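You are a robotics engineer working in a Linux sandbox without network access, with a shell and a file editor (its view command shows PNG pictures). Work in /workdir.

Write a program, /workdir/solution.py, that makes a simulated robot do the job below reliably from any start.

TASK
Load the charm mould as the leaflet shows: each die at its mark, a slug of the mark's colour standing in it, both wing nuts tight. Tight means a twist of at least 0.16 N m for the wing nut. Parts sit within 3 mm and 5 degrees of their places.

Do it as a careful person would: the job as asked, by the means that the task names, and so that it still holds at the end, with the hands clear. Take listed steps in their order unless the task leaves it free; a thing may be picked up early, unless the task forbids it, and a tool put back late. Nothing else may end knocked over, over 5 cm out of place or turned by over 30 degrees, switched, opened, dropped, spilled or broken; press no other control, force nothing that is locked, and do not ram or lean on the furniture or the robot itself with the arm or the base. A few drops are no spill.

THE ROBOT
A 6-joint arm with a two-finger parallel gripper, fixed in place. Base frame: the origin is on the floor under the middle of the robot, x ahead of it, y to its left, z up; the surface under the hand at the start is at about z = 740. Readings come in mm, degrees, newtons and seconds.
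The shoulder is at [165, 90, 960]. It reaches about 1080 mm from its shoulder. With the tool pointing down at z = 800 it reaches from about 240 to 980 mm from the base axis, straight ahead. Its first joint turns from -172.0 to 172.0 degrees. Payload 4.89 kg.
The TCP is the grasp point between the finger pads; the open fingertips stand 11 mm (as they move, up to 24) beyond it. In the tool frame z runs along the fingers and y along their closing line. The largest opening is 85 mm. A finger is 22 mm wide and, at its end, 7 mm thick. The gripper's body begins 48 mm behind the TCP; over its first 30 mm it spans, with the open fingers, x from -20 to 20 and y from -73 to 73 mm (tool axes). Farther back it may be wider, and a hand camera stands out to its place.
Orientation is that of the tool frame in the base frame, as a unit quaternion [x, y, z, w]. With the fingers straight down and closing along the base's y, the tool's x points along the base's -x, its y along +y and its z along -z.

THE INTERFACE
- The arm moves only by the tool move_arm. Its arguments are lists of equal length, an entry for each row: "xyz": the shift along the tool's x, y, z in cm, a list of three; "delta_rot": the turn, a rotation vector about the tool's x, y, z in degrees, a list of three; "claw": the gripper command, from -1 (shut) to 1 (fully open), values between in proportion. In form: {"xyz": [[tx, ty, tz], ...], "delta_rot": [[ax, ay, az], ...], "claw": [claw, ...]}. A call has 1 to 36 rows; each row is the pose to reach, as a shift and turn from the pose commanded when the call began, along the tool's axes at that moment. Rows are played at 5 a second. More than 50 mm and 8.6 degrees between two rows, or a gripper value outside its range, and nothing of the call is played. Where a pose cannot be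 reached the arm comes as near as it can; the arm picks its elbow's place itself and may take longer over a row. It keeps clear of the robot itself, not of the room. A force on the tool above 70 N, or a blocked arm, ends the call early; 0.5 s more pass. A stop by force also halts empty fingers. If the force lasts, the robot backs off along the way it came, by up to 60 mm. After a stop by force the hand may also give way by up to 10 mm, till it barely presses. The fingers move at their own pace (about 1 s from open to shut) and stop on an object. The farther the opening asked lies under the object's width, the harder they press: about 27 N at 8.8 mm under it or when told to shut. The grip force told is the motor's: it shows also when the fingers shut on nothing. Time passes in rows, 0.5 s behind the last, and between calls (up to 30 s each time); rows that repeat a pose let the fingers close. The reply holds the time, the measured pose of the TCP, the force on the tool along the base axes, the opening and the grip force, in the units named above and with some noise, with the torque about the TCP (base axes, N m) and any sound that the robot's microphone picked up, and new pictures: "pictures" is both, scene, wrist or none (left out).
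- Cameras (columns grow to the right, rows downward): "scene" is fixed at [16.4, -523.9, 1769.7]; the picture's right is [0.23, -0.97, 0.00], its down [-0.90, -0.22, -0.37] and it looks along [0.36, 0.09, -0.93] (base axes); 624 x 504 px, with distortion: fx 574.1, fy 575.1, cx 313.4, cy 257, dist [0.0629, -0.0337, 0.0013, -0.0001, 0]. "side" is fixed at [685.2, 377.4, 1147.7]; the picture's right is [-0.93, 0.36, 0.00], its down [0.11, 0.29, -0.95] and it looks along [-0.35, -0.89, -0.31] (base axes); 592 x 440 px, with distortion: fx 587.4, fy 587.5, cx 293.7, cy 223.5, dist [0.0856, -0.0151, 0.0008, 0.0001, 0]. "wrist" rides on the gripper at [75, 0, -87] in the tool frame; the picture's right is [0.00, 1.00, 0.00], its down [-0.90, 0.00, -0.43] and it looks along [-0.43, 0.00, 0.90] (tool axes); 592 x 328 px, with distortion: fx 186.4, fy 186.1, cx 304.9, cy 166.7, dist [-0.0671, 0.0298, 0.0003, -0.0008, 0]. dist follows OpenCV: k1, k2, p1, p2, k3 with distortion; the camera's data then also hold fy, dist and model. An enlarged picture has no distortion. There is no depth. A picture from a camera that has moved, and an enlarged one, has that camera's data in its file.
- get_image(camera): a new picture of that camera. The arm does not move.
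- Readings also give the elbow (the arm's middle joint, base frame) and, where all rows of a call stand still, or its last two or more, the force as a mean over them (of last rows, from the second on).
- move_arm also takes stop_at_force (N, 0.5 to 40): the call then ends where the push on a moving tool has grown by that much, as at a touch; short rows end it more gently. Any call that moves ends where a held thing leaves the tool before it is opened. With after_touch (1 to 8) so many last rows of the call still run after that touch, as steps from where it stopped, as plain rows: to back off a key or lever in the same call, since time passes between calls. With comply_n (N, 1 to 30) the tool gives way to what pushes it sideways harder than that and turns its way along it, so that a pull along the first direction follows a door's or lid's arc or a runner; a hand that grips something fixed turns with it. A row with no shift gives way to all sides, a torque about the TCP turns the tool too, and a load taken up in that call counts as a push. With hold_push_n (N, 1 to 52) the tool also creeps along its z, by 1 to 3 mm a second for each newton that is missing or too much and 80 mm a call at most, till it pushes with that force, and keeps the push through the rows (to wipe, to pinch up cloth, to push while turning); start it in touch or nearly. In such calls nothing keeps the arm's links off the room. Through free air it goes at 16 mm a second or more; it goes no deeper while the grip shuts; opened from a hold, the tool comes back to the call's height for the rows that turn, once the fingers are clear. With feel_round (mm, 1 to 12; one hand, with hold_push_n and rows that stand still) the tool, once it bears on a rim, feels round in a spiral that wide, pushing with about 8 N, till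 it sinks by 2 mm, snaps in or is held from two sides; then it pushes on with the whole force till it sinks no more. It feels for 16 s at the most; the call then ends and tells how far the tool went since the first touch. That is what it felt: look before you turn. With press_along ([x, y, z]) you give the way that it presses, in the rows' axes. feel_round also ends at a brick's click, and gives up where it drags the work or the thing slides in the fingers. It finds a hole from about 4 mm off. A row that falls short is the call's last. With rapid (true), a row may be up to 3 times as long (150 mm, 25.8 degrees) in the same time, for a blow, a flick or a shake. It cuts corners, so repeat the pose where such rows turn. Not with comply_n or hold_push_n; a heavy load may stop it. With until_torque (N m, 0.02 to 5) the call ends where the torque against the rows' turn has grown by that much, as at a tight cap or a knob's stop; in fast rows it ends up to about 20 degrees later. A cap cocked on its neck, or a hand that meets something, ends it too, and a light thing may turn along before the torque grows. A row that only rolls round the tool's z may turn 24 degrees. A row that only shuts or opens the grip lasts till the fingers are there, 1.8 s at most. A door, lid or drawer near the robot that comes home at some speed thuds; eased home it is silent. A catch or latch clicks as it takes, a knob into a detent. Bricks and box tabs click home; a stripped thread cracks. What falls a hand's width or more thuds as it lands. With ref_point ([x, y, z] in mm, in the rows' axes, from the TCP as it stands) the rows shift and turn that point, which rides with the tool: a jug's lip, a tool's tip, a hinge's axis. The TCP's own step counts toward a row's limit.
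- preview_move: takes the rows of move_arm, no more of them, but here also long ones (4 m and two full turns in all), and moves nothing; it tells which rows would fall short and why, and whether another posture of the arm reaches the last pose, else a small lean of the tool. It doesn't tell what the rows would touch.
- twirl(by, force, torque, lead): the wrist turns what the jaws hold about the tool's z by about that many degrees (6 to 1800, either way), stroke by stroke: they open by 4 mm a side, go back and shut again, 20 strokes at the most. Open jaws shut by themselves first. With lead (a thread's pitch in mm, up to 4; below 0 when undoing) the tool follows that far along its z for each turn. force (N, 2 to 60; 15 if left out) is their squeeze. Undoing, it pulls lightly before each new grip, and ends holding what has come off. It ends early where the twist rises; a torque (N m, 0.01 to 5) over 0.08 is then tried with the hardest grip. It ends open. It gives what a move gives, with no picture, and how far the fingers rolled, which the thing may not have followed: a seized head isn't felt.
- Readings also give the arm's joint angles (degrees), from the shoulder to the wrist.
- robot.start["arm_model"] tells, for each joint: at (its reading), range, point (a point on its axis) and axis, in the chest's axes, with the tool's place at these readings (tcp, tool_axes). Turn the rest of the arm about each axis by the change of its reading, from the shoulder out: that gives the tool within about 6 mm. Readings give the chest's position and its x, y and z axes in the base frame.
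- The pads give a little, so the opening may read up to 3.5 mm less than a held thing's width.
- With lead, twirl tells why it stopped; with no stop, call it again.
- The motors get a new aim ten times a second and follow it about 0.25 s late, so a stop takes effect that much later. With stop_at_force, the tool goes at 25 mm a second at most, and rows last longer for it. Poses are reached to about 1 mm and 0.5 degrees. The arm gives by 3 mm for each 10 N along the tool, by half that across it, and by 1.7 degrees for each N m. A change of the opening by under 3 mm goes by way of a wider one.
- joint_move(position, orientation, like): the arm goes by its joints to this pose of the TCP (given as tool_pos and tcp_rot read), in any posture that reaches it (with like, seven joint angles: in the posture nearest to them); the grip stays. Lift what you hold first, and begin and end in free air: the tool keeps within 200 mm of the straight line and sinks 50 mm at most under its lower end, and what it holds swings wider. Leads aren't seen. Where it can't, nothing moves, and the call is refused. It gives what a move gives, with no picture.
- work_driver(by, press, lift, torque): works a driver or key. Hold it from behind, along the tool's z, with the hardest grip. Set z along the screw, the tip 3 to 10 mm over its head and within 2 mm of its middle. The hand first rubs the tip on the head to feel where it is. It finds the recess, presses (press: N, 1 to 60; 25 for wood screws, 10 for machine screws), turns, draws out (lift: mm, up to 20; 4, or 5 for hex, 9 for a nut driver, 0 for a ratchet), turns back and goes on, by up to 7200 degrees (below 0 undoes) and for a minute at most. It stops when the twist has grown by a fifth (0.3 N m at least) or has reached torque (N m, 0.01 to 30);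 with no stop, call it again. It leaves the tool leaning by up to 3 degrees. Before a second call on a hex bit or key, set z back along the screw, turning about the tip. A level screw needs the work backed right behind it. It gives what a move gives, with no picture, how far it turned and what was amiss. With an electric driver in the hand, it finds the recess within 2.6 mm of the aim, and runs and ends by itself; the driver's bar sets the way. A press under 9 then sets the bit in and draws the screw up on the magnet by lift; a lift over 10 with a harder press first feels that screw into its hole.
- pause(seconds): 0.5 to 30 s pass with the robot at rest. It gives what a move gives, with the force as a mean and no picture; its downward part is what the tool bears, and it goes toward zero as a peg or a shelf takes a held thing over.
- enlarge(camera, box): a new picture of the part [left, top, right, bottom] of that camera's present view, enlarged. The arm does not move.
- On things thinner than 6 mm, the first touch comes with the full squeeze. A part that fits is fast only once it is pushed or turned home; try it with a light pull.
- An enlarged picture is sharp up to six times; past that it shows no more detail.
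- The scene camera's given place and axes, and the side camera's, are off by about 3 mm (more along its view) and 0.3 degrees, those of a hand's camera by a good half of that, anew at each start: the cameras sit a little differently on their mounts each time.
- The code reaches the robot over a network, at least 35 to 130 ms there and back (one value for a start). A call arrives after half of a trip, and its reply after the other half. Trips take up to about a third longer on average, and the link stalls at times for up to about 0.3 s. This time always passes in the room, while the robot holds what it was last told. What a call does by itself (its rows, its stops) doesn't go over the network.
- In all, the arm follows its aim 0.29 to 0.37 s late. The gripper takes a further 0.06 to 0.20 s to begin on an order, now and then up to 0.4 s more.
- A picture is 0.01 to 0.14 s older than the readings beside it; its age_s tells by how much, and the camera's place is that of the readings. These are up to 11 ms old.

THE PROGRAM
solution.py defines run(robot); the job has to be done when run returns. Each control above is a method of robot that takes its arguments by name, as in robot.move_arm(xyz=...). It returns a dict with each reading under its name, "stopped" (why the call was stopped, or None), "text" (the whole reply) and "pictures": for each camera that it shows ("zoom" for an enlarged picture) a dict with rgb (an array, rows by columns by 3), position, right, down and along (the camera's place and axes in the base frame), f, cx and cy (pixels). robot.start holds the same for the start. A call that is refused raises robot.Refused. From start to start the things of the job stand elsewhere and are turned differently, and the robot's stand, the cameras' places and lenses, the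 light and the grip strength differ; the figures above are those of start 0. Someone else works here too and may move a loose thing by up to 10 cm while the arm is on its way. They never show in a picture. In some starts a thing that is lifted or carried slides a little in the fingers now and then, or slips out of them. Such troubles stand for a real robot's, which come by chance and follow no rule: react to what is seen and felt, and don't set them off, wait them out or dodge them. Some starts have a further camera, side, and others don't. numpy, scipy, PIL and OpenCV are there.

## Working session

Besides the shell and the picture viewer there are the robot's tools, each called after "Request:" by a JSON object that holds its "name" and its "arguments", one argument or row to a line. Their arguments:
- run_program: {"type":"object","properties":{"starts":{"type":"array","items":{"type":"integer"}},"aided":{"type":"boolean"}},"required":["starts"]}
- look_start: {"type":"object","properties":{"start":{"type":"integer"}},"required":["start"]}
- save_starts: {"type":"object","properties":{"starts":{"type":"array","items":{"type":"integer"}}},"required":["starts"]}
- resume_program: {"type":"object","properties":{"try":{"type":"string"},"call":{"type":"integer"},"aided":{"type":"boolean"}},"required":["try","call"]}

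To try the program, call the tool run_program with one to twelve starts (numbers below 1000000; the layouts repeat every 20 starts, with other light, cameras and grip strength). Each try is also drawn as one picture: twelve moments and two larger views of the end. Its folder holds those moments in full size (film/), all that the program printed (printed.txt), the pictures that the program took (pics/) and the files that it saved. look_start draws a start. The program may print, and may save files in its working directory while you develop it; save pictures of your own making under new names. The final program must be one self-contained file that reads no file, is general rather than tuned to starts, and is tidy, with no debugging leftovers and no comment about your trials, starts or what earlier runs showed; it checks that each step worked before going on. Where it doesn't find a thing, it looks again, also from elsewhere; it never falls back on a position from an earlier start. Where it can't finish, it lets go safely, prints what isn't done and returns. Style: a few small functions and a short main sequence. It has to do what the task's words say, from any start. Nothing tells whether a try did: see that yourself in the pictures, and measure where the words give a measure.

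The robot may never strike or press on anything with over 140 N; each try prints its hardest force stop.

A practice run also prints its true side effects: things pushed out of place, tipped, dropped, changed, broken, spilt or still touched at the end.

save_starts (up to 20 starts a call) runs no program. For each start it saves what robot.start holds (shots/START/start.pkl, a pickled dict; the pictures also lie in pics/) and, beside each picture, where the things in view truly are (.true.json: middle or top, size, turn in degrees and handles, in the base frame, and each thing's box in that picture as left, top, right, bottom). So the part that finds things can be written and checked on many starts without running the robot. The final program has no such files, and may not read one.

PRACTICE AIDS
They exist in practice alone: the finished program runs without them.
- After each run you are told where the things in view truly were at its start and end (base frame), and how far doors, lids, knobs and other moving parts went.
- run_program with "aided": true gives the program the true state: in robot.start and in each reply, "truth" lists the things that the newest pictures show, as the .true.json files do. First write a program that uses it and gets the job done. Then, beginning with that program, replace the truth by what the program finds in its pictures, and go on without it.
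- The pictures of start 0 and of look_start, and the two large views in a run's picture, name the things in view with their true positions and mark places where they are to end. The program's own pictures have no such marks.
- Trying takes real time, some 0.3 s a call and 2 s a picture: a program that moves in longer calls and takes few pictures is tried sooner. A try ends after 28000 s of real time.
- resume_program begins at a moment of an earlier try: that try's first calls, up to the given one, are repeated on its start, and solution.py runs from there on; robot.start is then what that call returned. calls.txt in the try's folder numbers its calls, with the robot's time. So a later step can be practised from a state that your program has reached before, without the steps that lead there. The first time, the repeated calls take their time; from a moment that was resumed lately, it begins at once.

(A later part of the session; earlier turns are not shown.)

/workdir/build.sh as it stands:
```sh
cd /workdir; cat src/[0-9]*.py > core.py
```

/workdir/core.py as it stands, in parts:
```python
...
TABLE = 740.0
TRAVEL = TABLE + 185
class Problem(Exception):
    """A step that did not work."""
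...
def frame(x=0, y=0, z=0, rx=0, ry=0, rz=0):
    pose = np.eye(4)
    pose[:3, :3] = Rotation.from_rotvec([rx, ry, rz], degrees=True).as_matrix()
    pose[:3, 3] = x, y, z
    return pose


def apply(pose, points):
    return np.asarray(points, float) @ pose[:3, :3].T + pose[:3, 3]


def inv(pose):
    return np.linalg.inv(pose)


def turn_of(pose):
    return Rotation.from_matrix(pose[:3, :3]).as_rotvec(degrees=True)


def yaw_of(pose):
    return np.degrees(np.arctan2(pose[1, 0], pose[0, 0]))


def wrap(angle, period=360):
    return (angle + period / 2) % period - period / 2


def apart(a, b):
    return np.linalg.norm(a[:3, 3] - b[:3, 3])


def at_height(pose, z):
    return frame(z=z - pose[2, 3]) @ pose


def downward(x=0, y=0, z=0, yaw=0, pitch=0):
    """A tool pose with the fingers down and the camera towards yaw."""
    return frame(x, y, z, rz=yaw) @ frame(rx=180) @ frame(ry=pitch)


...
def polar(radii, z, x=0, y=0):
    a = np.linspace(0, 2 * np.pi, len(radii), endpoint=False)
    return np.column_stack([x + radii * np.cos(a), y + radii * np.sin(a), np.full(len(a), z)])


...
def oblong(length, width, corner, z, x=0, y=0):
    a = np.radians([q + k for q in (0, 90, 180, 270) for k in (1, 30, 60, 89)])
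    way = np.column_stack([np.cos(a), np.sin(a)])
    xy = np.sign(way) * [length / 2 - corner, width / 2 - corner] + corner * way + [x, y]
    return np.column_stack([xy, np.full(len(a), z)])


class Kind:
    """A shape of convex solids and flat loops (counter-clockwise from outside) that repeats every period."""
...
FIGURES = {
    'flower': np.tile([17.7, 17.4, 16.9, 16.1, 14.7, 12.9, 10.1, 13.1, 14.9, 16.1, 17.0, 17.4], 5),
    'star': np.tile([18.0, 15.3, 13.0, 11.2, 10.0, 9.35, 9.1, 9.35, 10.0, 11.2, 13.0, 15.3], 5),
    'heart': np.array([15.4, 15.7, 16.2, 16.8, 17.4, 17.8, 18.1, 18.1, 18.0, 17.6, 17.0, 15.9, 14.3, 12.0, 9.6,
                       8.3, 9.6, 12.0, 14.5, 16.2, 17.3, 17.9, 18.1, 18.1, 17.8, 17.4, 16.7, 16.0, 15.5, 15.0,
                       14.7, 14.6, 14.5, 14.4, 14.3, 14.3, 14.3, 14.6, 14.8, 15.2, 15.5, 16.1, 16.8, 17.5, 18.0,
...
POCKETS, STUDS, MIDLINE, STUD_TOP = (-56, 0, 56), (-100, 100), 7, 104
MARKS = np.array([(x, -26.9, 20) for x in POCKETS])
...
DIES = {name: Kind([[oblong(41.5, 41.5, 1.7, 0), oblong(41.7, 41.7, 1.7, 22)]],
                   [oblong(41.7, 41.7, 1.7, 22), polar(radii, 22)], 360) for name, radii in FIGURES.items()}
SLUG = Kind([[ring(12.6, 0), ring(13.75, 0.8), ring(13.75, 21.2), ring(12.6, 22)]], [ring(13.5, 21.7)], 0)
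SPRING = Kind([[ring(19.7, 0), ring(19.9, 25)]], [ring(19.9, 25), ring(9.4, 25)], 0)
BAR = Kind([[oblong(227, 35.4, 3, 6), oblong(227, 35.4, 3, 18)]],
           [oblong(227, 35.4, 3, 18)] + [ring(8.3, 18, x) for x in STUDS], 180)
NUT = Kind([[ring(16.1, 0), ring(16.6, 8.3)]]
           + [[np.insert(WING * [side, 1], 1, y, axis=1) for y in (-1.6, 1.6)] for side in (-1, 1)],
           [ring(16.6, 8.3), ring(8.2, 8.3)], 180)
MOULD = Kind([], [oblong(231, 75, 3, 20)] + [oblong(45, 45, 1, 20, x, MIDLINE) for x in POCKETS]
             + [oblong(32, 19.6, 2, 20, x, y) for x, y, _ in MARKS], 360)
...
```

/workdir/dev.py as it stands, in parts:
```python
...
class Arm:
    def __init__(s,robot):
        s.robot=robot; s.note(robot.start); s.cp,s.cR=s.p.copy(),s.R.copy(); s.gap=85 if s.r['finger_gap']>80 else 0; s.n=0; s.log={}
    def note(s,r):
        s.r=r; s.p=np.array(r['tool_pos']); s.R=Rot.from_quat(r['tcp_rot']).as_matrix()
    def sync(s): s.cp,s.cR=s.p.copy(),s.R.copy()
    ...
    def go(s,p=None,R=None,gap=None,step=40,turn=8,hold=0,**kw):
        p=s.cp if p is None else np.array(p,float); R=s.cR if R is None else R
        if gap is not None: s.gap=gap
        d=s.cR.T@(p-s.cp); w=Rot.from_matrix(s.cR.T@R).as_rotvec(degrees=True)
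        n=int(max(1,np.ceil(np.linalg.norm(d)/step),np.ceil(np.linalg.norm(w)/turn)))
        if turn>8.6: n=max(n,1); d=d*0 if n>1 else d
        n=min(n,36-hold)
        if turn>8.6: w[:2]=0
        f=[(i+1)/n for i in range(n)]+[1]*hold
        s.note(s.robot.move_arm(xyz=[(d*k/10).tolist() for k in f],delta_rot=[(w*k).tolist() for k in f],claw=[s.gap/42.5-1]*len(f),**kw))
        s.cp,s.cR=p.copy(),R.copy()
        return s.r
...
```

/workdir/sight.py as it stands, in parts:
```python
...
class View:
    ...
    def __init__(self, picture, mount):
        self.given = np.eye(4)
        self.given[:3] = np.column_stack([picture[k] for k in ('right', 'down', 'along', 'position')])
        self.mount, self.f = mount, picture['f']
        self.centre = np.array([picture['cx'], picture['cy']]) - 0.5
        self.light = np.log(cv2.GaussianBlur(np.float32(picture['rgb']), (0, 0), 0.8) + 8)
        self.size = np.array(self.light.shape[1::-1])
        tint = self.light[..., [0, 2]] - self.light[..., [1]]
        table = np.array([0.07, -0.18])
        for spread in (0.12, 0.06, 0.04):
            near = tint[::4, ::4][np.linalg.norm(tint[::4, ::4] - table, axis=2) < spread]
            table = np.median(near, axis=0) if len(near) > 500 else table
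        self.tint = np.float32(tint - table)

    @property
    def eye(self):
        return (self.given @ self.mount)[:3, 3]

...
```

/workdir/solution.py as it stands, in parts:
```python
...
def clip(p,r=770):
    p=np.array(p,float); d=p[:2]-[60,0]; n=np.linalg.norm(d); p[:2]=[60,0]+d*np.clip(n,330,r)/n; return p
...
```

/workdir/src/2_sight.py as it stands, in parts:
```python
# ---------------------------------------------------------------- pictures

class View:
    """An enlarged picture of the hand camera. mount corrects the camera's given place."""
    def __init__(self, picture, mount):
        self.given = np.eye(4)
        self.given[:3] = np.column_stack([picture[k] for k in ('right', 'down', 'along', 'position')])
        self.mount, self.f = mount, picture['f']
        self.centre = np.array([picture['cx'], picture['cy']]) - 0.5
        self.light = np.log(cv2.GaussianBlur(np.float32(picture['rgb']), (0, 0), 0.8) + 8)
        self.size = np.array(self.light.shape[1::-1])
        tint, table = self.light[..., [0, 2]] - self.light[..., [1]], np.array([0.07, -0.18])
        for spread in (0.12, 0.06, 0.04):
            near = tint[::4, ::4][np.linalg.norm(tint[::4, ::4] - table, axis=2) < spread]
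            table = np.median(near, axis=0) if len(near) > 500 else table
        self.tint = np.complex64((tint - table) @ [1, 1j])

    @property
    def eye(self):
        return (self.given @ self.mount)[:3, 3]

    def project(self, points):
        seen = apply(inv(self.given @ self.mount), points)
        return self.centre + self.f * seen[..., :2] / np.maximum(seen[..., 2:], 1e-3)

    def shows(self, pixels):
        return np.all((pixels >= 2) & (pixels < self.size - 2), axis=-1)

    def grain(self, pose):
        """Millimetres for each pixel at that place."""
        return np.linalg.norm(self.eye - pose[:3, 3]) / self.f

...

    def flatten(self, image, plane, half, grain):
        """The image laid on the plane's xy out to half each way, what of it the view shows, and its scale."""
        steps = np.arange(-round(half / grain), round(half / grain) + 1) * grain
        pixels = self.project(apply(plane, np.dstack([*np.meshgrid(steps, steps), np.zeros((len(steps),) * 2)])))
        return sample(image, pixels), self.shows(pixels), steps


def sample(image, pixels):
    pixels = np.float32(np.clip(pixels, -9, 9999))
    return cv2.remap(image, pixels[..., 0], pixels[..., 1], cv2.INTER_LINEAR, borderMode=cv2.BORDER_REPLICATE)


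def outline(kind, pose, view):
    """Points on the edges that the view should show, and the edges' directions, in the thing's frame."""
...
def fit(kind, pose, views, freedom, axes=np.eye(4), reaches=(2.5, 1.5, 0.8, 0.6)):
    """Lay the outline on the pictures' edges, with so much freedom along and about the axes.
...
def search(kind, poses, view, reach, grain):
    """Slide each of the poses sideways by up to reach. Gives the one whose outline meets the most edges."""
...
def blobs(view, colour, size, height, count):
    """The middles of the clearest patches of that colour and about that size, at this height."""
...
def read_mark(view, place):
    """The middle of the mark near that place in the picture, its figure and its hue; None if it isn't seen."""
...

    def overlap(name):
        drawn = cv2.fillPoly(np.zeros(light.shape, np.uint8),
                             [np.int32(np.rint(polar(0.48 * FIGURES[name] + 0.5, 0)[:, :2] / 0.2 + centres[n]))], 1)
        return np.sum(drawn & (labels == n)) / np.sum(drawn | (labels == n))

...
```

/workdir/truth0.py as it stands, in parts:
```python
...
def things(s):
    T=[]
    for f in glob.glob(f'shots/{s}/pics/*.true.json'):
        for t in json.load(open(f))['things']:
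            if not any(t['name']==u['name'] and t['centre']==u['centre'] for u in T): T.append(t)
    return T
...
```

View /workdir/v/a.png

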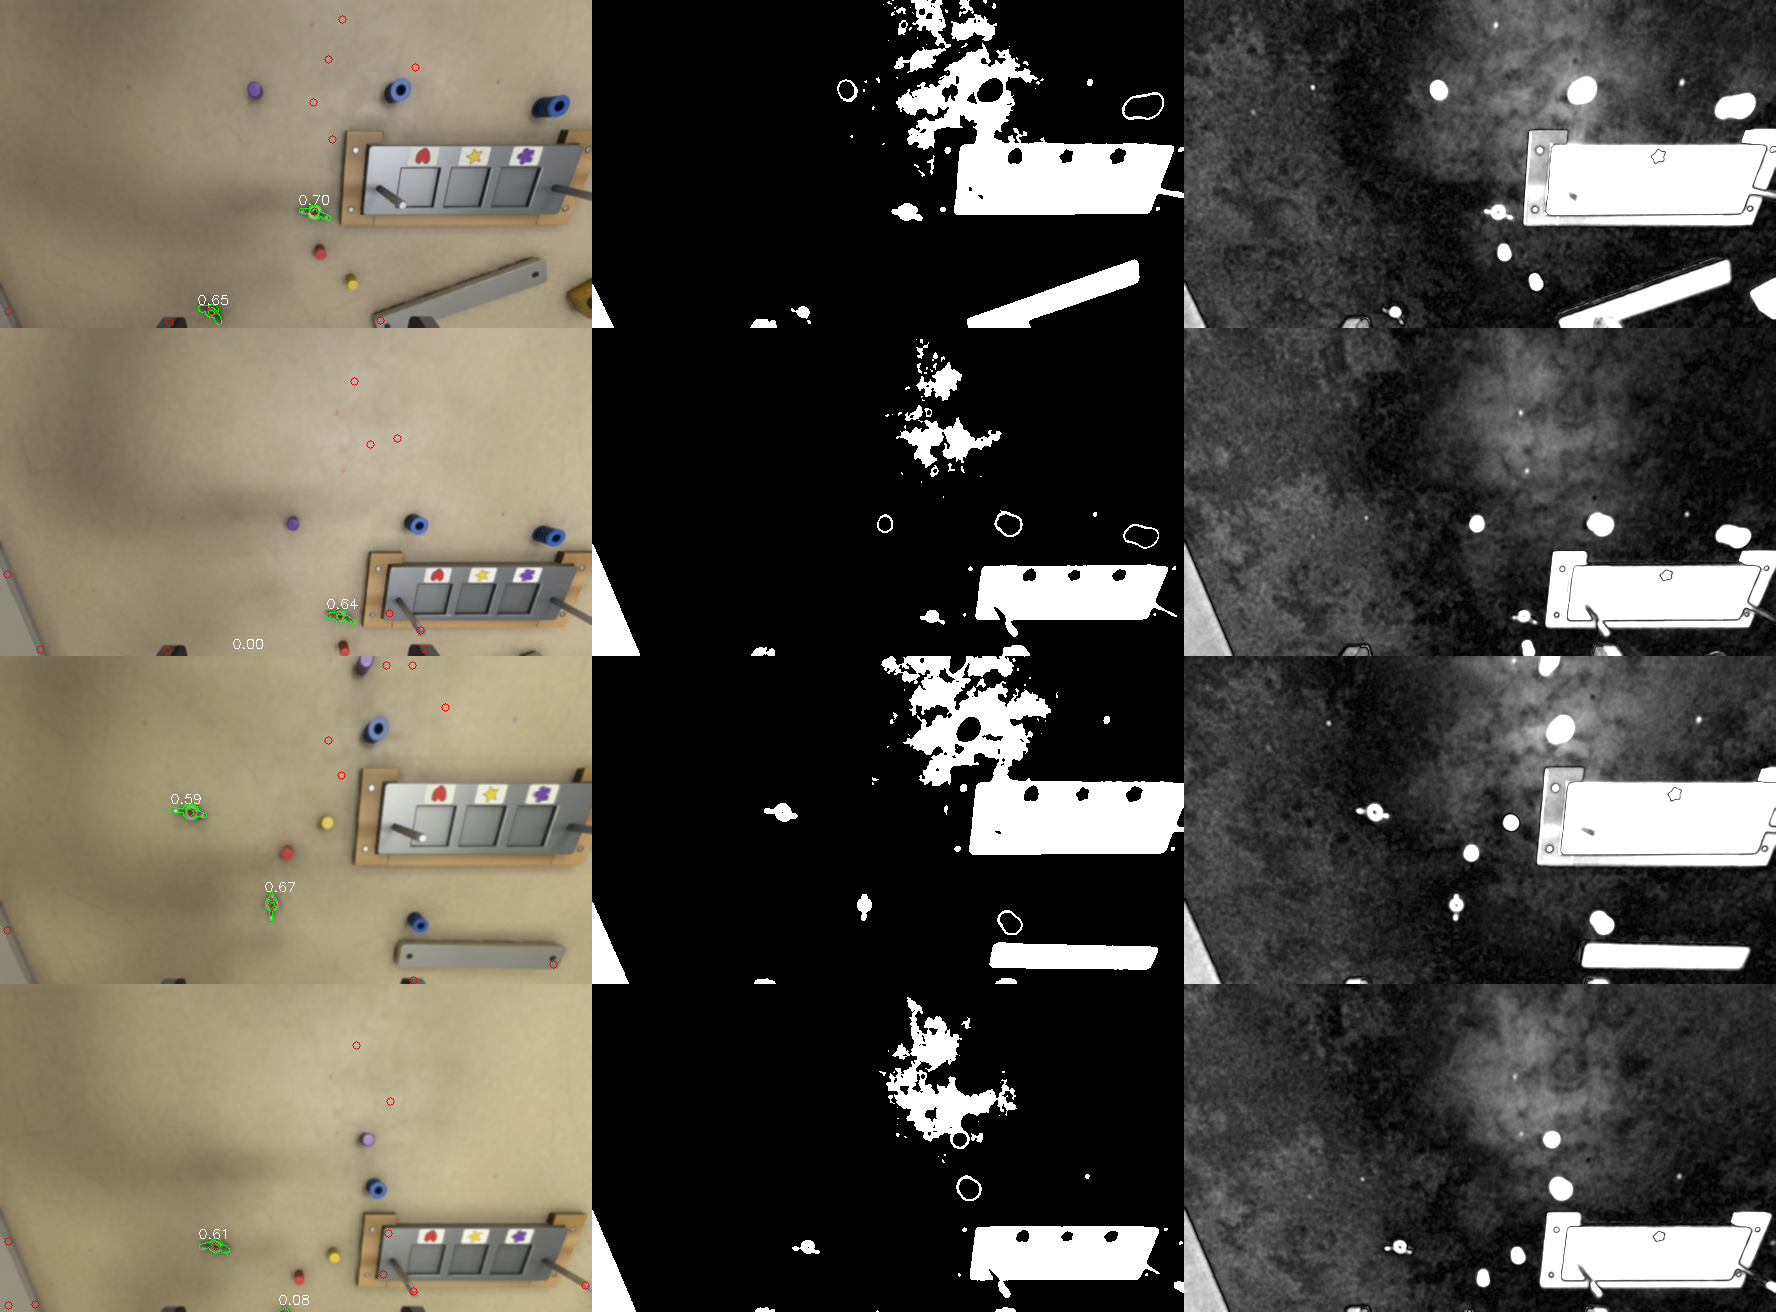

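```bash
cd /workdir; python3 - <<'E'
s=open('src/2_sight.py').read()
s=s.replace("""        self.tint = np.complex64((tint - table) @ [1, 1j])
""","""        tint = np.float32(tint - table)
        plain = np.float32(np.linalg.norm(tint, axis=2, keepdims=True) < 0.08)
        sheen = cv2.blur(np.dstack([tint * plain, plain + 0.02]), (61, 61))
        self.tint = np.complex64((tint - sheen[..., :2] / sheen[..., 2:]) @ [1, 1j])
""")
s=s.replace("""    def flatten(self""","""    def busy(self):
        \"\"\"Where the picture shows something other than the bare table.\"\"\"
        edges = cv2.morphologyEx(self.light[..., 1], cv2.MORPH_GRADIENT, np.ones((3, 3))) > 0.16
        return np.float32(edges | (np.abs(self.tint) > 0.06))

    def flatten(self""")
s=s.replace("polar(0.48 * FIGURES[name] + 0.5, 0)","polar(scale * FIGURES[name], 0)")
s=s.replace("""    def overlap(name):
""","""    def overlap(name):
        scale = np.sqrt(stats[n, 4] * 0.2 ** 2 / np.pi / np.mean(FIGURES[name] ** 2))
""")
open('src/2_sight.py','w').write(s)
E
cat > src/3_arm.py <<'E'
# ---------------------------------------------------------------- the arm

SHOULDER = np.array([60, 0, 960])
CAMERA = frame(75, 0, -87.2) @ frame(ry=-25.5) @ frame(rz=90)


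def posture(tool):
    """The first and the last joint's angles at this pose, and how far the arm is stretched (817 at most)."""
    wrist = apply(tool, [0, 0, -242]) - SHOULDER
    swing = np.arctan2(wrist[1], wrist[0]) - np.arcsin(min(1, 133.3 / np.hypot(*wrist[:2])))
    side = np.array([-np.sin(swing), np.cos(swing), 0])
    ahead = np.cross(tool[:3, 2], side)
    stretch = np.linalg.norm(wrist - 133.3 * side - 100 * ahead / np.linalg.norm(ahead))
    return np.degrees(swing), wrap(np.degrees(swing) + 180 - yaw_of(tool)), stretch


def within_reach(tool):
    """The pose, moved in or out along its radius till the arm has it with ease."""
    out = (tool[:2, 3] - SHOULDER[:2]) / np.linalg.norm(tool[:2, 3] - SHOULDER[:2])
    tool = frame(*out * max(0, 330 - out @ (tool[:2, 3] - SHOULDER[:2]))) @ tool
    for _ in range(6):
        tool = frame(*-out * max(0, posture(tool)[2] - 795)) @ tool
    return tool


def fingertip(gap):
    """How far the fingers reach beyond the TCP at this opening."""
    return 24.3 - 57.15 + np.sqrt(57.15 ** 2 - (gap / 2 - 6.2) ** 2)


def hand_points(gap):
    """Points that fill the fingers, the gripper and its camera with a margin, and what a touch of each costs."""
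    half, tip, points = gap / 2, fingertip(gap), []
    for z in [*np.arange(tip + 1, tip - 16, -4), *np.arange(tip - 22, -80, -10)]:
        low = z > tip - 16
        outer = np.interp(z, [-50, tip - 38, tip - 22, tip - 10, tip], [76, half + 30, half + 17, half + 13, half + 9])
        xs = np.linspace(-12.5, 12.5, 7) if low else np.linspace(-22, 22, 5) * (0.7 if z > -40 else 1)
        ys = np.linspace(half if z > -40 else 5, outer, 4 if z > -40 else 7)
        points += [(x, side * y, z, 0.25 if low else 0.05) for x in xs for y in ys for side in (-1, 1)]
    points += [(x, y, z, 0.03) for x in range(-62, 105, 11) for y in range(-33, 34, 11) for z in (-76, -110)]
    return np.array(points)[:, :3], np.array(points)[:, 3]


class Hand:
    """The robot's tool: its moves, its readings and its camera."""

    def __init__(self, robot):
        self.robot, self.lens, self.gap = robot, robot.start['pictures']['wrist'], 85
        self.mount, self.offsets, self.reply = np.eye(4), [], robot.start
        self.note(self.lens)

    def note(self, picture):
        """Learn the constant offset between the places told for the camera and for the tool."""
        turn = Rotation.from_quat(self.reply['tcp_rot'])
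        self.offsets.append(picture['position'] - turn.apply(CAMERA[:3, 3]) - np.array(self.reply['tool_pos']))

    @property
    def pose(self):
        return frame(*np.mean(self.offsets, axis=0) + self.reply['tool_pos'],
                     *Rotation.from_quat(self.reply['tcp_rot']).as_rotvec(degrees=True))

    @property
    def width(self):
        return self.reply['finger_gap']

    def play(self, rows, **stops):
        """Play poses given from the tool's own. True if the call ran to its end."""
        self.reply = self.robot.move_arm(xyz=[(row[:3, 3] / 10).tolist() for row in rows],
                                         delta_rot=[turn_of(row).tolist() for row in rows],
                                         claw=[self.gap / 42.5 - 1] * len(rows), **stops)
        return not self.reply['stopped']

    def move(self, goal, step=40, rest=0, **stops):
        """Go straight to the pose, turning the way that the last joint allows. True if nothing stopped it."""
        start = self.pose
        swing, roll, _ = np.subtract(posture(goal), posture(start))
        lean = turn_of(inv(start) @ frame(rz=roll - swing) @ goal)
        count = int(max(apart(start, goal) / step, (abs(swing - roll) + np.linalg.norm(lean)) / 8)) + 1
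        path = [start]
        for share in [*np.arange(1, count + 1) / count] + [1] * rest:
            path.append(frame(rz=(swing - roll) * share) @ start @ frame(0, 0, 0, *lean * share))
            path[-1][:3, 3] = start[:3, 3] + (goal[:3, 3] - start[:3, 3]) * share
        return all(self.play(inv(path[k]) @ path[k + 1:k + 21], **stops) for k in range(0, len(path) - 1, 20))

    def settle(self, goal):
        """Work off what a move has left between the tool and the pose."""
        for _ in range(6):
            miss = inv(goal) @ self.pose
            if np.hypot(*miss[:2, 3]) < 0.3 and abs(miss[2, 3]) < 0.7 and np.abs(turn_of(miss)).max() < 0.2:
                return
            self.move(goal)

    def rise(self, height=TRAVEL):
        if self.pose[2, 3] < height - 5:
            self.move(frame(z=20) @ self.pose, step=10)
            self.move(within_reach(at_height(self.pose, height)))

    def travel(self, goal):
        """Go up, across above everything on the table, and stop at or over the pose."""
        self.rise()
        if not self.move(within_reach(at_height(goal, max(goal[2, 3], TRAVEL))), rest=1):
            raise Problem('the arm was stopped on its way')

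    def descend(self, goal):
        """Come down to the pose from above, stopping at a touch."""
        if not self.move(goal, step=15, stop_at_force=8) or apart(self.pose, goal) > 6:
            raise Problem('the hand met something on its way down')
        self.settle(goal)

    def grip(self, gap):
        self.gap = gap
        self.play([np.eye(4)] * 2)

    def roll(self, angle, sink=0, step=15, **stops):
        """Turn clockwise about the fingers. True if nothing stopped it."""
        count = int(abs(angle) / step) + 1
        return self.play([frame(z=sink * k / count, rz=angle * k / count) for k in range(1, count + 1)], **stops)

    def feel(self):
        self.reply = self.robot.pause(seconds=0.5)
        return np.array(self.reply['mean force'])

    def look(self, points=None):
        """A picture of these points, or else of all that lies before the fingers."""
        size, centre = np.array(self.lens['rgb'].shape[1::-1]), np.array([self.lens['cx'], self.lens['cy']])
        seen = np.array([[-0.94, -0.87, 1], [0.94, 0.17, 1]])
        if points is not None:
            seen = apply(inv(self.pose @ CAMERA @ self.mount), points)
        pixels = np.clip(centre + self.lens['f'] * seen[:, :2] / np.maximum(seen[:, 2:], 1), 0, size)
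        half = size * np.clip(np.max(np.ptp(pixels, axis=0) / size), 1 / 6, 1) / 2
        middle = np.clip((pixels.min(axis=0) + pixels.max(axis=0)) / 2, half, size - half)
        box = np.rint(np.r_[middle - half, middle + half]).astype(int).tolist()
        picture = self.robot.enlarge(camera='wrist', box=box)['pictures']['zoom']
        self.note(picture)
        return View(picture, self.mount)

    def look_at(self, kind, pose, margin):
        return self.look(apply(pose, kind.points[:, None] + margin * np.vstack([np.eye(3), -np.eye(3)])).reshape(-1, 3))


E
cat > src/4_find.py <<'E'
# ---------------------------------------------------------------- the parts and the workplace

class Grip:
    """A way to take a part: the tool's yaws on it, its width there, the fingertips' height and a preference."""

    def __init__(self, yaws, width, tips, cost=0, fits=True, shift=0):
        self.yaws, self.width, self.tips, self.cost, self.fits, self.shift = yaws, width, tips, cost, fits, shift

    def tool(self, yaw, pitch):
        """The tool's pose in the part's frame."""
        depth = 6 / np.cos(np.radians(pitch)) + 11 * abs(np.tan(np.radians(pitch)))
        return downward(z=self.tips + 6, yaw=yaw, pitch=pitch) @ frame(self.shift, 0, depth - 12 - fingertip(self.width) + 6 - 2 * (depth - 6) + (depth - 6) * 0)


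class Part:
    """A part of the job: how it looks, how it is taken, its seat on the mould and the height where it enters."""

    def __init__(self, name, kind, colour, size, grips, seat, entry):
        self.name, self.kind, self.colour, self.size = name, kind, colour, size
        self.grips, self.seat, self.entry = grips, seat, entry


def list_parts(marks):
    """The parts in the leaflet's order, given each mark's figure and hue."""
    along, across, around = (0, 180), (90, 270), range(0, 360, 15)
    die = [Grip(along, 42, 9), Grip(along, 42, 15, 1), Grip(across, 42, 9, 3, False), Grip(across, 42, 15, 3, False)]
    slug = [Grip(around, 14, 9), Grip(around, 14, 15, 1.5)]
    bar = [Grip(along, 36, 4, shift=6), Grip(along, 36, 4, 4, False, 50), Grip(along, 36, 14, 6, False)]
    spring = [Grip(around, 20, 7), Grip(around, 20, 15, 1)]
    nut = [Grip(across, 39, 6), Grip(along, 17, 2.5, 2, False), Grip(along, 4, 11, 3, False)]
    pockets = list(zip(POCKETS, marks))
    return ([Part(f'{figure} die', DIES[figure], (-68, 20, 0.3, 2), 34, die, frame(x, MIDLINE, 14), 20)
             for x, (figure, _) in pockets]
            + [Part(f'slug for the {figure}', SLUG, (hue, 17, 0.25, 2), 16, slug, frame(x, MIDLINE, 30), 36)
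               for x, (figure, hue) in pockets]
            + [Part('press bar', BAR, (115, 35, 0.08, 0.3), 36, bar, frame(0, MIDLINE, 52), STUD_TOP - 6)]
            + [Part(f'spring {n + 1}', SPRING, (122, 20, 0.3, 2), 20, spring, frame(x, MIDLINE, 70), STUD_TOP)
               for n, x in enumerate(STUDS)]
            + [Part(f'wing nut {n + 1}', NUT, (110, 45, 0.05, 0.3), 16, nut, frame(x, MIDLINE, 103), STUD_TOP)
               for n, x in enumerate(STUDS)])


class Bench:
    """What is known of the workplace: the mould's pose, the boxes that it fills, and the overviews so far."""

    def __init__(self, hand):
        self.hand, self.mould, self.views = hand, None, []
        self.stations = [(-150, 110), (-150, -90), (230, -90), (230, 110)]
        self.boxes = [np.array(box, float) for box in [[(-141, -54, 0), (141, 54, 13)], [(-116, -38, 0), (116, 38, 20)]]
                      + [[(x - 6, MIDLINE - 6, 0), (x + 6, MIDLINE + 6, STUD_TOP + 3)] for x in STUDS]]

    def overview(self, tool):
        self.hand.travel(tool)
        self.views.append(self.hand.look())
        return self.views[-1]

    def in_mould(self, points):
        local = apply(inv(self.mould), points)
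        return np.any([np.all((local > low - 1) & (local < high + 1), axis=-1) for low, high in self.boxes], axis=0)

    def blocked(self, points, known=()):
        """From 0 to 1, how surely each point lies in something: no overview has seen bare table through it."""
        corners = [apply(self.mould, list(itertools.product(*box.T))) for box in self.boxes]
        doubt, cleared = np.full(points.shape[:-1], 0.2), np.zeros(points.shape[:-1], bool)
        for view in self.views:
            busy, mine = view.busy(), np.zeros(view.light.shape[:2], np.uint8)
            for solid in [*corners, *known]:
                cv2.fillConvexPoly(mine, cv2.convexHull(np.int32(np.clip(view.project(solid), -9999, 9999))), 1)
            pixels = view.project(points)
            state = sample(busy * (1 - 0.5 * cv2.dilate(mine, np.ones((7, 7)))), pixels)
            shown = view.shows(pixels)
            cleared |= shown & (state < 0.25)
            doubt = np.where(shown & (state > 0.75), 1, np.where(shown & ((state < 0.25) | (doubt < 1)), 0, doubt))
        solid = self.in_mould(points) | (points[..., 2] < TABLE)
        return np.where(solid, 2, doubt * np.where(cleared, 0.03, 1))


# ---------------------------------------------------------------- finding things

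def align(mould, views, mount_freedom=(0,) * 6):
    """The mould's pose, and the camera's mount, that bring the marks to where the views show them."""
    seen = [(view, mark, read_mark(view, mould @ frame(*mark))) for view in views for mark in MARKS]
    seen = [(view, mark, reading[0]) for view, mark, reading in seen if reading]
    if len(seen) < 2 * len(views):
        raise Problem('the marks of the mould cannot be seen')
    mount = views[0].mount

    def moved(x):
        for view in views:
            view.mount = mount @ frame(*x[4:] * mount_freedom)
        return mould @ frame(5 * x[0], 5 * x[1], x[2] * any(mount_freedom), rz=2 * x[3])

    def misfit(x):
        pose = moved(x)
        return np.r_[x, np.ravel([(view.project(apply(pose, mark)) - pixel) * view.grain(pose) / 0.1
                                  for view, mark, pixel in seen])]

    return moved(least_squares(misfit, np.zeros(10), loss='soft_l1', f_scale=2).x)


def find_mould(bench):
    """Look from above where the scene camera points, then around that place, till the mould is seen."""
    scene = bench.hand.robot.start['pictures']['scene']
    aim = np.array(scene['position']) + np.array(scene['along']) * (TABLE - scene['position'][2]) / scene['along'][2]
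    bench.hand.rise(TABLE + 310)
    for turn in (0, -20, 20, -40, 40, -60, 60):
        spot = apply(frame(rz=turn), aim)
        view = bench.overview(downward(*spot[:2], TABLE + 310, np.degrees(np.arctan2(spot[1], spot[0])) + 180))
        guess = search(MOULD, [frame(*spot, rz=yaw) for yaw in range(0, 360, 4)], view, 260, 2.5)
        mould, score = fit(MOULD, guess, [view], [5, 5, 0, 0, 0, 3], reaches=(5, 3, 2, 1))
        if score > 0.45 and all(read_mark(view, mould @ frame(*mark)) for mark in MARKS):
            return mould
    raise Problem('the mould was not found')


def calibrate(bench):
    """View the marks from several sides to learn how the camera sits. Gives each mark's figure and hue."""
    hand, views = bench.hand, []
    for yaw, pitch, height in [(-90, 0, 150), (-90, 25, 170), (0, 0, 200), (0, 0, 80), (180, 0, 80)]:
        tool = bench.mould @ downward(*MARKS[1], yaw, pitch) @ frame(z=-height)
        hand.travel(tool)
        hand.move(tool, rest=2)
        views.append(hand.look(apply(bench.mould, oblong(150, 40, 1, 20, *MARKS[1, :2]))))
    for _ in range(2):
        bench.mould = align(bench.mould, views, (2, 2, 2.5, 0.2, 0.2, 0.2))
    for thing in [hand, *bench.views]:
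        thing.mount = views[0].mount
    readings = [read_mark(views[0], bench.mould @ frame(*mark)) for mark in MARKS]
    if not all(readings) or {figure for _, figure, _ in readings} != set(FIGURES):
        raise Problem('the marks cannot be read')
    return [reading[1:] for reading in readings]


def locate(part, guess, view, reach):
    """The part standing on the table near the guess, and a score from 0 to 1 for its being that part."""
    kind = part.kind
    yaws = np.arange(0, kind.period or 1, np.clip(200 / kind.radius, 2.5, 10))
    pose = search(kind, [guess @ frame(rz=yaw) for yaw in yaws], view, reach, max(view.grain(guess), kind.radius / 50, 0.5))
    pose, score = fit(kind, pose, [view], [3, 3, 0, 0, 0, 5 * bool(kind.period)])
    if kind in DIES.values():
        score = min(score, fit(Kind([], kind.loops[1:], 360), pose, [view], [0.2, 0.2, 0, 0, 0, 0], reaches=[1])[1])
    return pose, score


def look_closely(hand, part, guess):
    """The part's pose from an enlarged picture; None if it isn't there."""
    pose, score = locate(part, guess, hand.look_at(part.kind, guess, 12), 12)
    return pose if score > (0.6 if part.kind in (NUT, BAR) else 0.7) else None


def find(bench, part):
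    """Go from one overview to the next till the part is seen and a close look bears that out."""
    for spread, yaw in [(1, -90), (0.5, -30), (1.4, -150)]:
        for x, y in list(bench.stations):
            view = bench.overview(bench.mould @ downward(x * spread, min(y * spread, 110), 290, yaw))
            spots = blobs(view, part.colour, part.size, TABLE + 0.6 * part.kind.height, 8)
            guesses = [locate(part, frame(*spot[:2], TABLE), view, max(8, part.kind.radius - 15))
                       for spot in spots if not bench.in_mould(spot)]
            for guess, score in sorted(guesses, key=lambda g: -g[1])[:3]:
                pose = look_closely(bench.hand, part, guess) if score > 0.5 else None
                if pose is not None:
                    bench.stations.sort(key=lambda station: station != (x, y))
                    return pose
    raise Problem('it was not found')


E
python3 - <<'E'
s=open('/workdir/src/4_find.py').read()
a=s.index("        depth = 6 / np.cos"); b=s.index("class Part")
s=s[:a]+"""        slant = np.radians(pitch)
        beyond = (6 - 11 * abs(np.sin(slant))) / np.cos(slant)
        return downward(0, 0, self.tips + 6, yaw, pitch) @ frame(self.shift, 0, beyond - fingertip(self.width))


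"""+s[b:]
open('/workdir/src/4_find.py','w').write(s)
E
cat > src/5_handle.py <<'E'
# ---------------------------------------------------------------- taking and placing

def choose_grip(bench, part, pose, tried):
    """The grip and tool pose that keep the hand clearest of other things."""
    options = []
    for grip in part.grips:
        points, weights = hand_points(grip.width + 10)
        tools = [(pose @ grip.tool(yaw, pitch), abs(pitch)) for yaw in grip.yaws for pitch in (0, -15, 15, -28, 28)]
        tools = [(tool, lean) for tool, lean in tools if abs(posture(tool)[1]) < 165 and posture(tool)[2] < 800]
        if tools:
            touches = bench.blocked(np.array([apply(tool, points) for tool, _ in tools]),
                                    [apply(pose, part.kind.points)]) @ weights
            for (tool, lean), touch in zip(tools, touches):
                again = sum(np.linalg.norm(turn_of(inv(tool) @ old)) < 25 and apart(tool, old) < 4 for old in tried)
                options.append((touch + grip.cost + (3 + lean / 15) * (lean > 0) + abs(posture(tool)[1]) / 200 + 3 * again,
                                grip, tool))
    if not options:
        raise Problem('it is out of reach')
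    return min(options, key=lambda option: option[0])[1:]


def pick(bench, part, tried):
    """Find the part, grip it and lift it. Gives the grip and the part's pose in the tool's frame."""
    hand, pose = bench.hand, find(bench, part)
    grip, tool = choose_grip(bench, part, pose, tried)
    hand.gap = grip.width + 10
    hand.travel(tool)
    hand.descend(frame(z=45 - grip.tips) @ tool)
    now = look_closely(hand, part, pose)
    if now is None or apart(now, pose) > 4:
        raise Problem('it has been moved')
    now = now @ frame(rz=wrap(yaw_of(now) - yaw_of(pose), part.kind.period or 1) - yaw_of(now) + yaw_of(pose))
    tool = now @ inv(pose) @ tool
    tried.append(tool)
    hand.settle(frame(z=part.kind.height + 4 - grip.tips) @ tool)
    hand.descend(tool)
    hand.grip(0)
    if abs(hand.width - grip.width + 1) > 3:
        hand.grip(grip.width + 10)
        raise Problem('the fingers did not shut on it')
    held = inv(hand.pose) @ now
    hand.rise()
    return grip, measure(hand, part, grip, held)


def measure(hand, part, grip, held):
    """Check that the part is still in the fingers and see how it sits there."""
    if hand.width < grip.width - 3.5:
        raise Problem('it slipped out of the fingers')
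    view, tool, pivot = hand.look_at(part.kind, hand.pose @ held, 8), hand.pose, frame(z=fingertip(grip.width) - 6)
    poses = [tool @ pivot @ frame(ry=pitch) @ inv(pivot) @ held for pitch in (0, -6, 6, -12, 12, -20, 20, -30, 30)]
    guesses = [poses[0], search(part.kind, poses, view, 10, max(0.5, part.kind.radius / 100))]
    fits = [fit(part.kind, guess, [view], [2, 0.4, 1.5, 0.3, 3, 0.5], tool) for guess in guesses]
    pose, score = max(fits, key=lambda f: f[1])
    return inv(tool) @ pose


def set_down(bench, part, grip, held):
    """Stand the part on a free piece of table, where it can be gripped afresh."""
    hand, kind = bench.hand, part.kind
    bench.overview(bench.mould @ downward(0, -60, 290, -90))
    spots = [bench.mould @ frame(x, y) for x in range(-200, 201, 25) for y in (-115, -140, -165)]
    spots = [spot for spot in spots if 350 < np.linalg.norm(spot[:2, 3] - SHOULDER[:2]) < 800]
    room = np.array([(x, y, 5) for x in np.linspace(-1, 1, 41) * (kind.radius + 35) for y in np.linspace(-55, 55, 23)])
    crowding = bench.blocked(np.array([apply(spot, room) for spot in spots])).sum(axis=1)
    spot = spots[np.argmin(crowding + [apart(spot, bench.mould) / 100 for spot in spots])]
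    tool = placing(part, spot, held)
    hand.travel(tool)
    hand.descend(frame(z=12) @ tool)
    hand.move(frame(z=-6) @ tool, step=1.5, stop_at_force=2.5)
    hand.grip(grip.width + 10)
    hand.rise()


def placing(part, place, held):
    """The tool's pose that puts the held part at that place, with the fingers across the mould where that is free."""
    tool, period = place @ inv(held), part.kind.period
    yaws = np.arange(0, 360, period or 180) + (0 if period else yaw_of(place) - yaw_of(tool))
    return min((place @ frame(rz=yaw) @ inv(held) for yaw in yaws), key=lambda tool: abs(posture(tool)[1]))


def insert(bench, part, grip, held):
    """Bring the held part over its seat and let it down till it rests there."""
    hand, seat, above = bench.hand, bench.mould @ part.seat, frame(z=part.entry - part.seat[2, 3] + 4)
    hand.travel(placing(part, seat, held))
    hand.descend(frame(z=12) @ above @ placing(part, seat, held))
    held = measure(hand, part, grip, held)
    tool = placing(part, seat, held)
    hand.descend(above @ tool)
    free = hand.feel()
    for attempt in range(6):
        hand.move(at_height(hand.pose, tool[2, 3] - 2), step=3, stop_at_force=6)
        push = hand.feel() - free
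        if hand.width < grip.width - 3.5:
            raise Problem('it slipped out of the fingers')
        if hand.pose[2, 3] < tool[2, 3] + 1.5:
            return
        if np.hypot(*push[:2]) > 1.5:
            hand.move(frame(*0.2 * push[:2]) @ hand.pose)
        else:
            hand.play([np.eye(4)] * 2, hold_push_n=8, feel_round=3)
    raise Problem('it does not go home')


def inspect(bench):
    """Look at the mould from the front and note where it now lies."""
    hand = bench.hand
    hand.travel(bench.mould @ downward(0, -40, 185, -90))
    view = hand.look(apply(bench.mould, oblong(240, 80, 1, 20)))
    bench.mould = align(bench.mould, [view])


def is_seated(bench, part, seat):
    pose = bench.mould @ seat
    found, score = fit(part.kind, pose, [bench.hand.look_at(part.kind, pose, 10)], [1.5, 1.5, 0, 0, 0, bool(part.kind.period)])
    return score > 0.45 and apart(found, pose) < 2.5


# ---------------------------------------------------------------- the wing nuts

PITCH = 1.25


def start_thread(hand, grip):
    """Turn the nut that rests on its stud till the thread takes it. Gives its wings' direction."""
    hand.roll(120, step=8, hold_push_n=3)
    resting = hand.pose
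    if hand.move(frame(z=4) @ resting, step=1, stop_at_force=4):
        raise Problem('the thread does not take it')
    hand.move(resting)
    return yaw_of(hand.pose) + 90


def take_wings(bench, nut):
    """Shut the fingers flat on the wings of the nut, with the wrist wound back."""
    hand = bench.hand
    tool = min((nut @ Grip((), 4, 11.5).tool(yaw, 0) for yaw in (0, 180)), key=lambda t: abs(posture(t)[1] + 75))
    if apart(hand.pose, tool) > 20:
        hand.travel(tool)
        hand.descend(frame(z=15) @ tool)
    hand.move(tool)
    hand.settle(tool)
    hand.grip(0)
    if not 1.5 < hand.width < 6.5:
        raise Problem('the fingers did not shut on its wings')


def run_down(bench, part, yaw):
    """Spin the nut down in half turns till it bears. Gives its pose."""
    hand = bench.hand
    nut = frame(*apply(bench.mould, part.seat[:3, 3]) - [0, 0, PITCH / 3], rz=yaw)
    for _ in range(16):
        take_wings(bench, nut)
        before = posture(hand.pose)[1]
        free = hand.roll(100 - before, sink=PITCH * (100 - before) / 360, step=8, until_torque=0.1)
        turned = posture(hand.pose)[1] - before
        nut = frame(z=-PITCH * turned / 360) @ nut @ frame(rz=-turned)
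        hand.grip(50)
        if not free and nut[2, 3] < bench.mould[2, 3] + 97:
            return nut
    raise Problem('it does not come down on its spring')


def tighten(bench, nut):
    """Turn the nut on in small steps till the wrist feels it tight."""
    hand = bench.hand
    take_wings(bench, nut)
    for _ in range(50):
        twists = []
        for _ in range(3):
            hand.feel()
            twists.append(hand.reply['wrist_torque'][2])
        if np.mean(twists) > 0.3:
            hand.grip(50)
            return
        hand.roll(np.clip((0.3 - np.mean(twists)) * 40, 1.5, 8))
    raise Problem('it does not get tight')


# ---------------------------------------------------------------- the job

def install(bench, part):
    """Put the part in its seat, beginning anew where a step fails. Gives its pose on the mould."""
    hand, tried = bench.hand, []
    for _ in range(8):
        try:
            grip, held = pick(bench, part, tried)
            if not grip.fits or held[2, 2] > -np.cos(np.radians(10)):
                set_down(bench, part, grip, held)
                continue
            insert(bench, part, grip, held)
            seat = part.seat
            if part.kind is NUT:
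                yaw = start_thread(hand, grip)
                hand.grip(50)
                seat = inv(bench.mould) @ run_down(bench, part, yaw)
            else:
                hand.grip(grip.width + 8)
            inspect(bench)
            if is_seated(bench, part, seat):
                points = apply(seat, part.kind.points)
                bench.boxes.append(np.array([points.min(axis=0) - 2, points.max(axis=0) + 2]))
                return seat
            raise Problem('it is not in its seat')
        except Problem as problem:
            print(f'{part.name}: {problem}')
            raise
    raise Problem(f'the {part.name} could not be fitted')


def run(robot):
    bench = Bench(Hand(robot))
    try:
        bench.mould = find_mould(bench)
        parts = list_parts(calibrate(bench))
        for x, y in bench.stations[::-1][:3]:
            bench.overview(bench.mould @ downward(x, y, 290, -90))
        seats = [install(bench, part) for part in parts]
        for seat in seats[-2:]:
            tighten(bench, bench.mould @ seat)
        print('The mould is loaded.')
    except Problem as problem:
        print(f'Not done: {problem}')
    bench.hand.rise()
E
cat > devrun.py <<'E'
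"dev wrapper: logs calls and estimates against the truth"
import sys,time,pickle,traceback; sys.path.insert(0,'/workdir')
import numpy as np, cv2
import core
from core import *
np.set_printoptions(precision=2,suppress=True,linewidth=250)
S=dict(n=0,truth=None,pic=0,view=None)
LOG=open('log.txt','w')
def log(*a): print(f"[{S['n']}]",*a,file=LOG,flush=True)
class R:
    def __init__(s,r): s.r=r; s.start=r.start; s.Refused=r.Refused
    def __getattr__(s,k):
        def f(**kw):
            r=getattr(s.r,k)(**kw); S['n']+=1
            if r.get('truth'): S['truth']=r['truth']
            if 'tool_pos' in r:
                ex={a:b for a,b in kw.items() if a not in('xyz','delta_rot','claw')}
                print(f"    [{S['n']}] {k} {len(kw.get('xyz',[]))} {ex} t{r['t']} {r['tool_pos']} j6 {r['joint angles'][-1]} F{r.get('mean force',r['force'])} T{r['wrist_torque']} g{r['finger_gap']} {(r['stopped'] or '')[:110]}",*[r[q] for q in r if 'sound' in q or 'hear' in q],file=LOG,flush=True)
            return r
        return f
def terr(kind,pose):
    T=[t for t in S['truth'] or []]
    if not T: return ''
    c=apply(pose,[0,0,kind.height/2]); t=min(T,key=lambda t:np.linalg.norm(c-t['centre']))
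    return f"truth {t['name']} d={c-np.mean(S['hand'].offsets,0)-t['centre']} yaw {wrap(yaw_of(pose)-t['yaw'],kind.period or 1):.1f} tilt {t['tilt']} est {np.degrees(np.arccos(min(1,pose[2,2]))):.1f}"
def hook(name,fmt):
    f=getattr(core,name)
    def g(*a,**k):
        t0=time.process_time()
        try: r=f(*a,**k)
        except Problem as p: log(name,'PROBLEM',p); raise
        log(name,fmt(r,*a),f'cpu {time.process_time()-t0:.1f}'); return r
    setattr(core,name,g)
_fit=core.fit
def fit2(kind,pose,views,*a,**k):
    r=_fit(kind,pose,views,*a,**k); S['fit']=(r[0],r[1],views[0]); S.setdefault('sc',[]).append(round(float(r[1]),2)); return r
core.fit=fit2
def snap(tag,kind,pose,**extra):
    v=S['view']; im=np.ascontiguousarray(np.uint8(np.clip(np.exp(v.light)-8,0,255))[...,::-1])
    if pose is not None:
        for u,w in v.project(apply(pose,outline(kind,pose,v)[0])):
            if 0<=u<591 and 0<=w<327: im[int(round(w)),int(round(u))]=(0,255,0)
    n=f"k{S['n']:04d}_{tag.replace(' ','_')}"; cv2.putText(im,n,(4,14),0,.5,(255,255,255)); cv2.imwrite(n+'.jpg',im)
    pickle.dump(dict(pic=S['picture'],mount=v.mount,pose=pose,tool=S['hand'].pose,truth=S['truth'],offset=np.mean(S['hand'].offsets,0),**extra),open(n+'.pkl','wb'))
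    return ''
_V=core.View.__init__
def V2(s,p,m): _V(s,p,m); S['view']=s; S['picture']=p
core.View.__init__=V2
_H=core.Hand.__init__
def H2(s,r): _H(s,r); S['hand']=s
core.Hand.__init__=H2
def rel(P): return np.r_[P[:3,3],turn_of(P)]
exec(open('/workdir/hooks.py').read())
def run(robot,main=None):
    t0=time.time()
    try: (main or core.run)(R(robot))
    except Exception: traceback.print_exc(file=sys.stdout)
    log('end real',round(time.time()-t0),'cpu',round(time.process_time()))
E
cat > hooks.py <<'E'
hook('find_mould',lambda r,b:f"{rel(r)} score {S['sc'][-1]}")
hook('calibrate',lambda r,b:f"{r} {rel(b.mould)} mount {rel(b.hand.mount)}")
hook('look_closely',lambda r,h,p,g:f"{p.name} {None if r is None else rel(r)} {S['sc'][-2:]} {terr(p.kind,S['fit'][0])}"+snap('close '+p.name,p.kind,S['fit'][0]))
hook('choose_grip',lambda r,b,p,P,t:f"{p.name} w{r[0].width} tips {r[0].tips} fits {r[0].fits} roll {posture(r[1])[1]:.0f} stretch {posture(r[1])[2]:.0f} lean {np.degrees(np.arccos(-r[1][2,2]*.99999)):.0f} at {apply(inv(b.mould),P[:3,3])}")
def dh(r,held,k):
    c=[0,0,k.height/2]; return np.r_[apply(r,c)-apply(held,c),turn_of(r@inv(held))]
hook('measure',lambda r,h,p,g,held:f"{p.name} change {dh(r,held,p.kind)} {S['sc'][-2:]} {terr(p.kind,h.pose@r)}"+snap('held '+p.name,p.kind,h.pose@r,held=held,width=g.width))
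hook('insert',lambda r,b,p,g,h:p.name)
hook('inspect',lambda r,b:f"{rel(b.mould)}")
hook('is_seated',lambda r,b,p,s:f"{p.name} {r} {S['sc'][-1]} {rel(inv(b.mould@s)@S['fit'][0])} {terr(p.kind,S['fit'][0])}"+snap('seat '+p.name,p.kind,S['fit'][0]))
hook('run_down',lambda r,b,p,y:f"{rel(inv(b.mould)@r)}")
for n in('set_down','tighten','start_thread'): hook(n,lambda *a:'')
E
sh build.sh; python3 -c "import core"; printf 'import sys; sys.path.insert(0,"/workdir")\nfrom devrun import run\n' > solution.py; cp solution.py devsol.py
```

```text
(no output)
```

Request:
{"name": "run_program", "arguments": {
  "starts": [4,25],
  "aided": true
}}

```text
start 4: the program ran to its end; ended at 38 s after 17 calls; force stops 0; side effects: none; picture: runs/012_start4/film.png
truly, at the start (base frame, mm): flower die middle [613.0, 188.0, 751.0], turned -33.0 degrees; plastic slug middle [590.0, -344.0, 751.0], turned -101.0 degrees; star die middle [538.0, 86.0, 751.0], turned -15.0 degrees; plastic slug middle [545.0, -373.0, 751.0], turned -67.0 degrees; heart die middle [655.0, 118.0, 751.0], turned 84.0 degrees; plastic slug middle [580.0, -286.0, 751.0], turned -12.0 degrees; press bar middle [750.0, -147.0, 749.0], turned -116.0 degrees; die spring middle [524.0, -243.0, 752.0], turned 117.0 degrees; die spring middle [523.0, -182.0, 752.0], turned 21.0 degrees; wing nut middle [743.0, -316.0, 750.0], turned -129.0 degrees; wing nut middle [718.0, -411.0, 750.0], turned 39.0 degrees; mould base middle [603.0, -105.0, 792.0], turned -90.0 degrees
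truly, at the end (base frame, mm): flower die middle [613.0, 188.0, 751.0], turned -33.0 degrees; plastic slug middle [590.0, -344.0, 751.0], turned -101.0 degrees; star die middle [538.0, 86.0, 751.0], turned -15.0 degrees; plastic slug middle [545.0, -373.0, 751.0], turned -67.0 degrees; heart die middle [655.0, 118.0, 751.0], turned 84.0 degrees; plastic slug middle [580.0, -286.0, 751.0], turned -12.0 degrees; press bar middle [750.0, -147.0, 749.0], turned -116.0 degrees; die spring middle [524.0, -243.0, 752.0], turned 117.0 degrees; die spring middle [523.0, -182.0, 752.0], turned 21.0 degrees; wing nut middle [743.0, -316.0, 750.0], turned -129.0 degrees; wing nut middle [718.0, -411.0, 750.0], turned 39.0 degrees; flower centre middle [580.0, 390.0, 746.0], turned -90.0 degrees; marbled planter middle [600.0, 610.0, 763.0], turned -90.0 degrees; flower centre middle [580.0, 320.0, 746.0], turned -90.0 degrees; flower centre middle [650.0, 390.0, 746.0], turned -90.0 degrees; flower centre middle [580.0, 250.0, 746.0], turned -90.0 degrees
Not done: the mould was not found

start 25: the program ran to its end; ended at 83 s after 58 calls; force stops 0; side effects: none; picture: runs/012_start25/film.png
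truly, at the start (base frame, mm): flower die middle [593.0, 267.0, 751.0], turned -162.0 degrees; plastic slug middle [493.0, -44.0, 751.0], turned -82.0 degrees; star die middle [519.0, 222.0, 751.0], turned 108.0 degrees; plastic slug middle [732.0, -136.0, 751.0], turned -48.0 degrees; heart die middle [698.0, 357.0, 751.0], turned 64.0 degrees; plastic slug middle [467.0, 13.0, 751.0], turned -87.0 degrees; press bar middle [746.0, 52.0, 749.0], turned -93.0 degrees; die spring middle [511.0, -148.0, 752.0], turned -168.0 degrees; die spring middle [568.0, -101.0, 752.0], turned -157.0 degrees; wing nut middle [675.0, -182.0, 750.0], turned -102.0 degrees; wing nut middle [625.0, -227.0, 750.0], turned 30.0 degrees; flower centre middle [580.0, 450.0, 746.0], turned -90.0 degrees; mould base middle [603.0, 95.0, 792.0], turned -90.0 degrees; ladybird middle [650.0, 450.0, 746.0], turned -60.0 degrees; flower centre middle [580.0, 520.0, 746.0], turned -90.0 degrees; flower centre middle [650.0, 520.0, 746.0], turned -90.0 degrees
truly, at the end (base frame, mm): flower die middle [593.0, 267.0, 751.0], turned -162.0 degrees; plastic slug middle [493.0, -44.0, 751.0], turned -82.0 degrees; star die middle [519.0, 222.0, 751.0], turned 108.0 degrees; plastic slug middle [732.0, -136.0, 751.0], turned -48.0 degrees; heart die middle [698.0, 357.0, 751.0], turned 64.0 degrees; plastic slug middle [467.0, 13.0, 751.0], turned -87.0 degrees; press bar middle [746.0, 52.0, 749.0], turned -93.0 degrees; die spring middle [511.0, -148.0, 752.0], turned -168.0 degrees; die spring middle [568.0, -101.0, 752.0], turned -157.0 degrees; wing nut middle [675.0, -182.0, 750.0], turned -102.0 degrees; wing nut middle [625.0, -227.0, 750.0], turned 30.0 degrees; mould base middle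 [603.0, 95.0, 792.0], turned -90.0 degrees; flower centre middle [580.0, 450.0, 746.0], turned -90.0 degrees; ladybird middle [650.0, 450.0, 746.0], turned -60.0 degrees; tall stem middle [800.0, 403.0, 818.0], turned -90.0 degrees; short stem middle [800.0, 449.0, 798.0], turned -90.0 degrees
flower die: it has been moved
Not done: it has been moved
```

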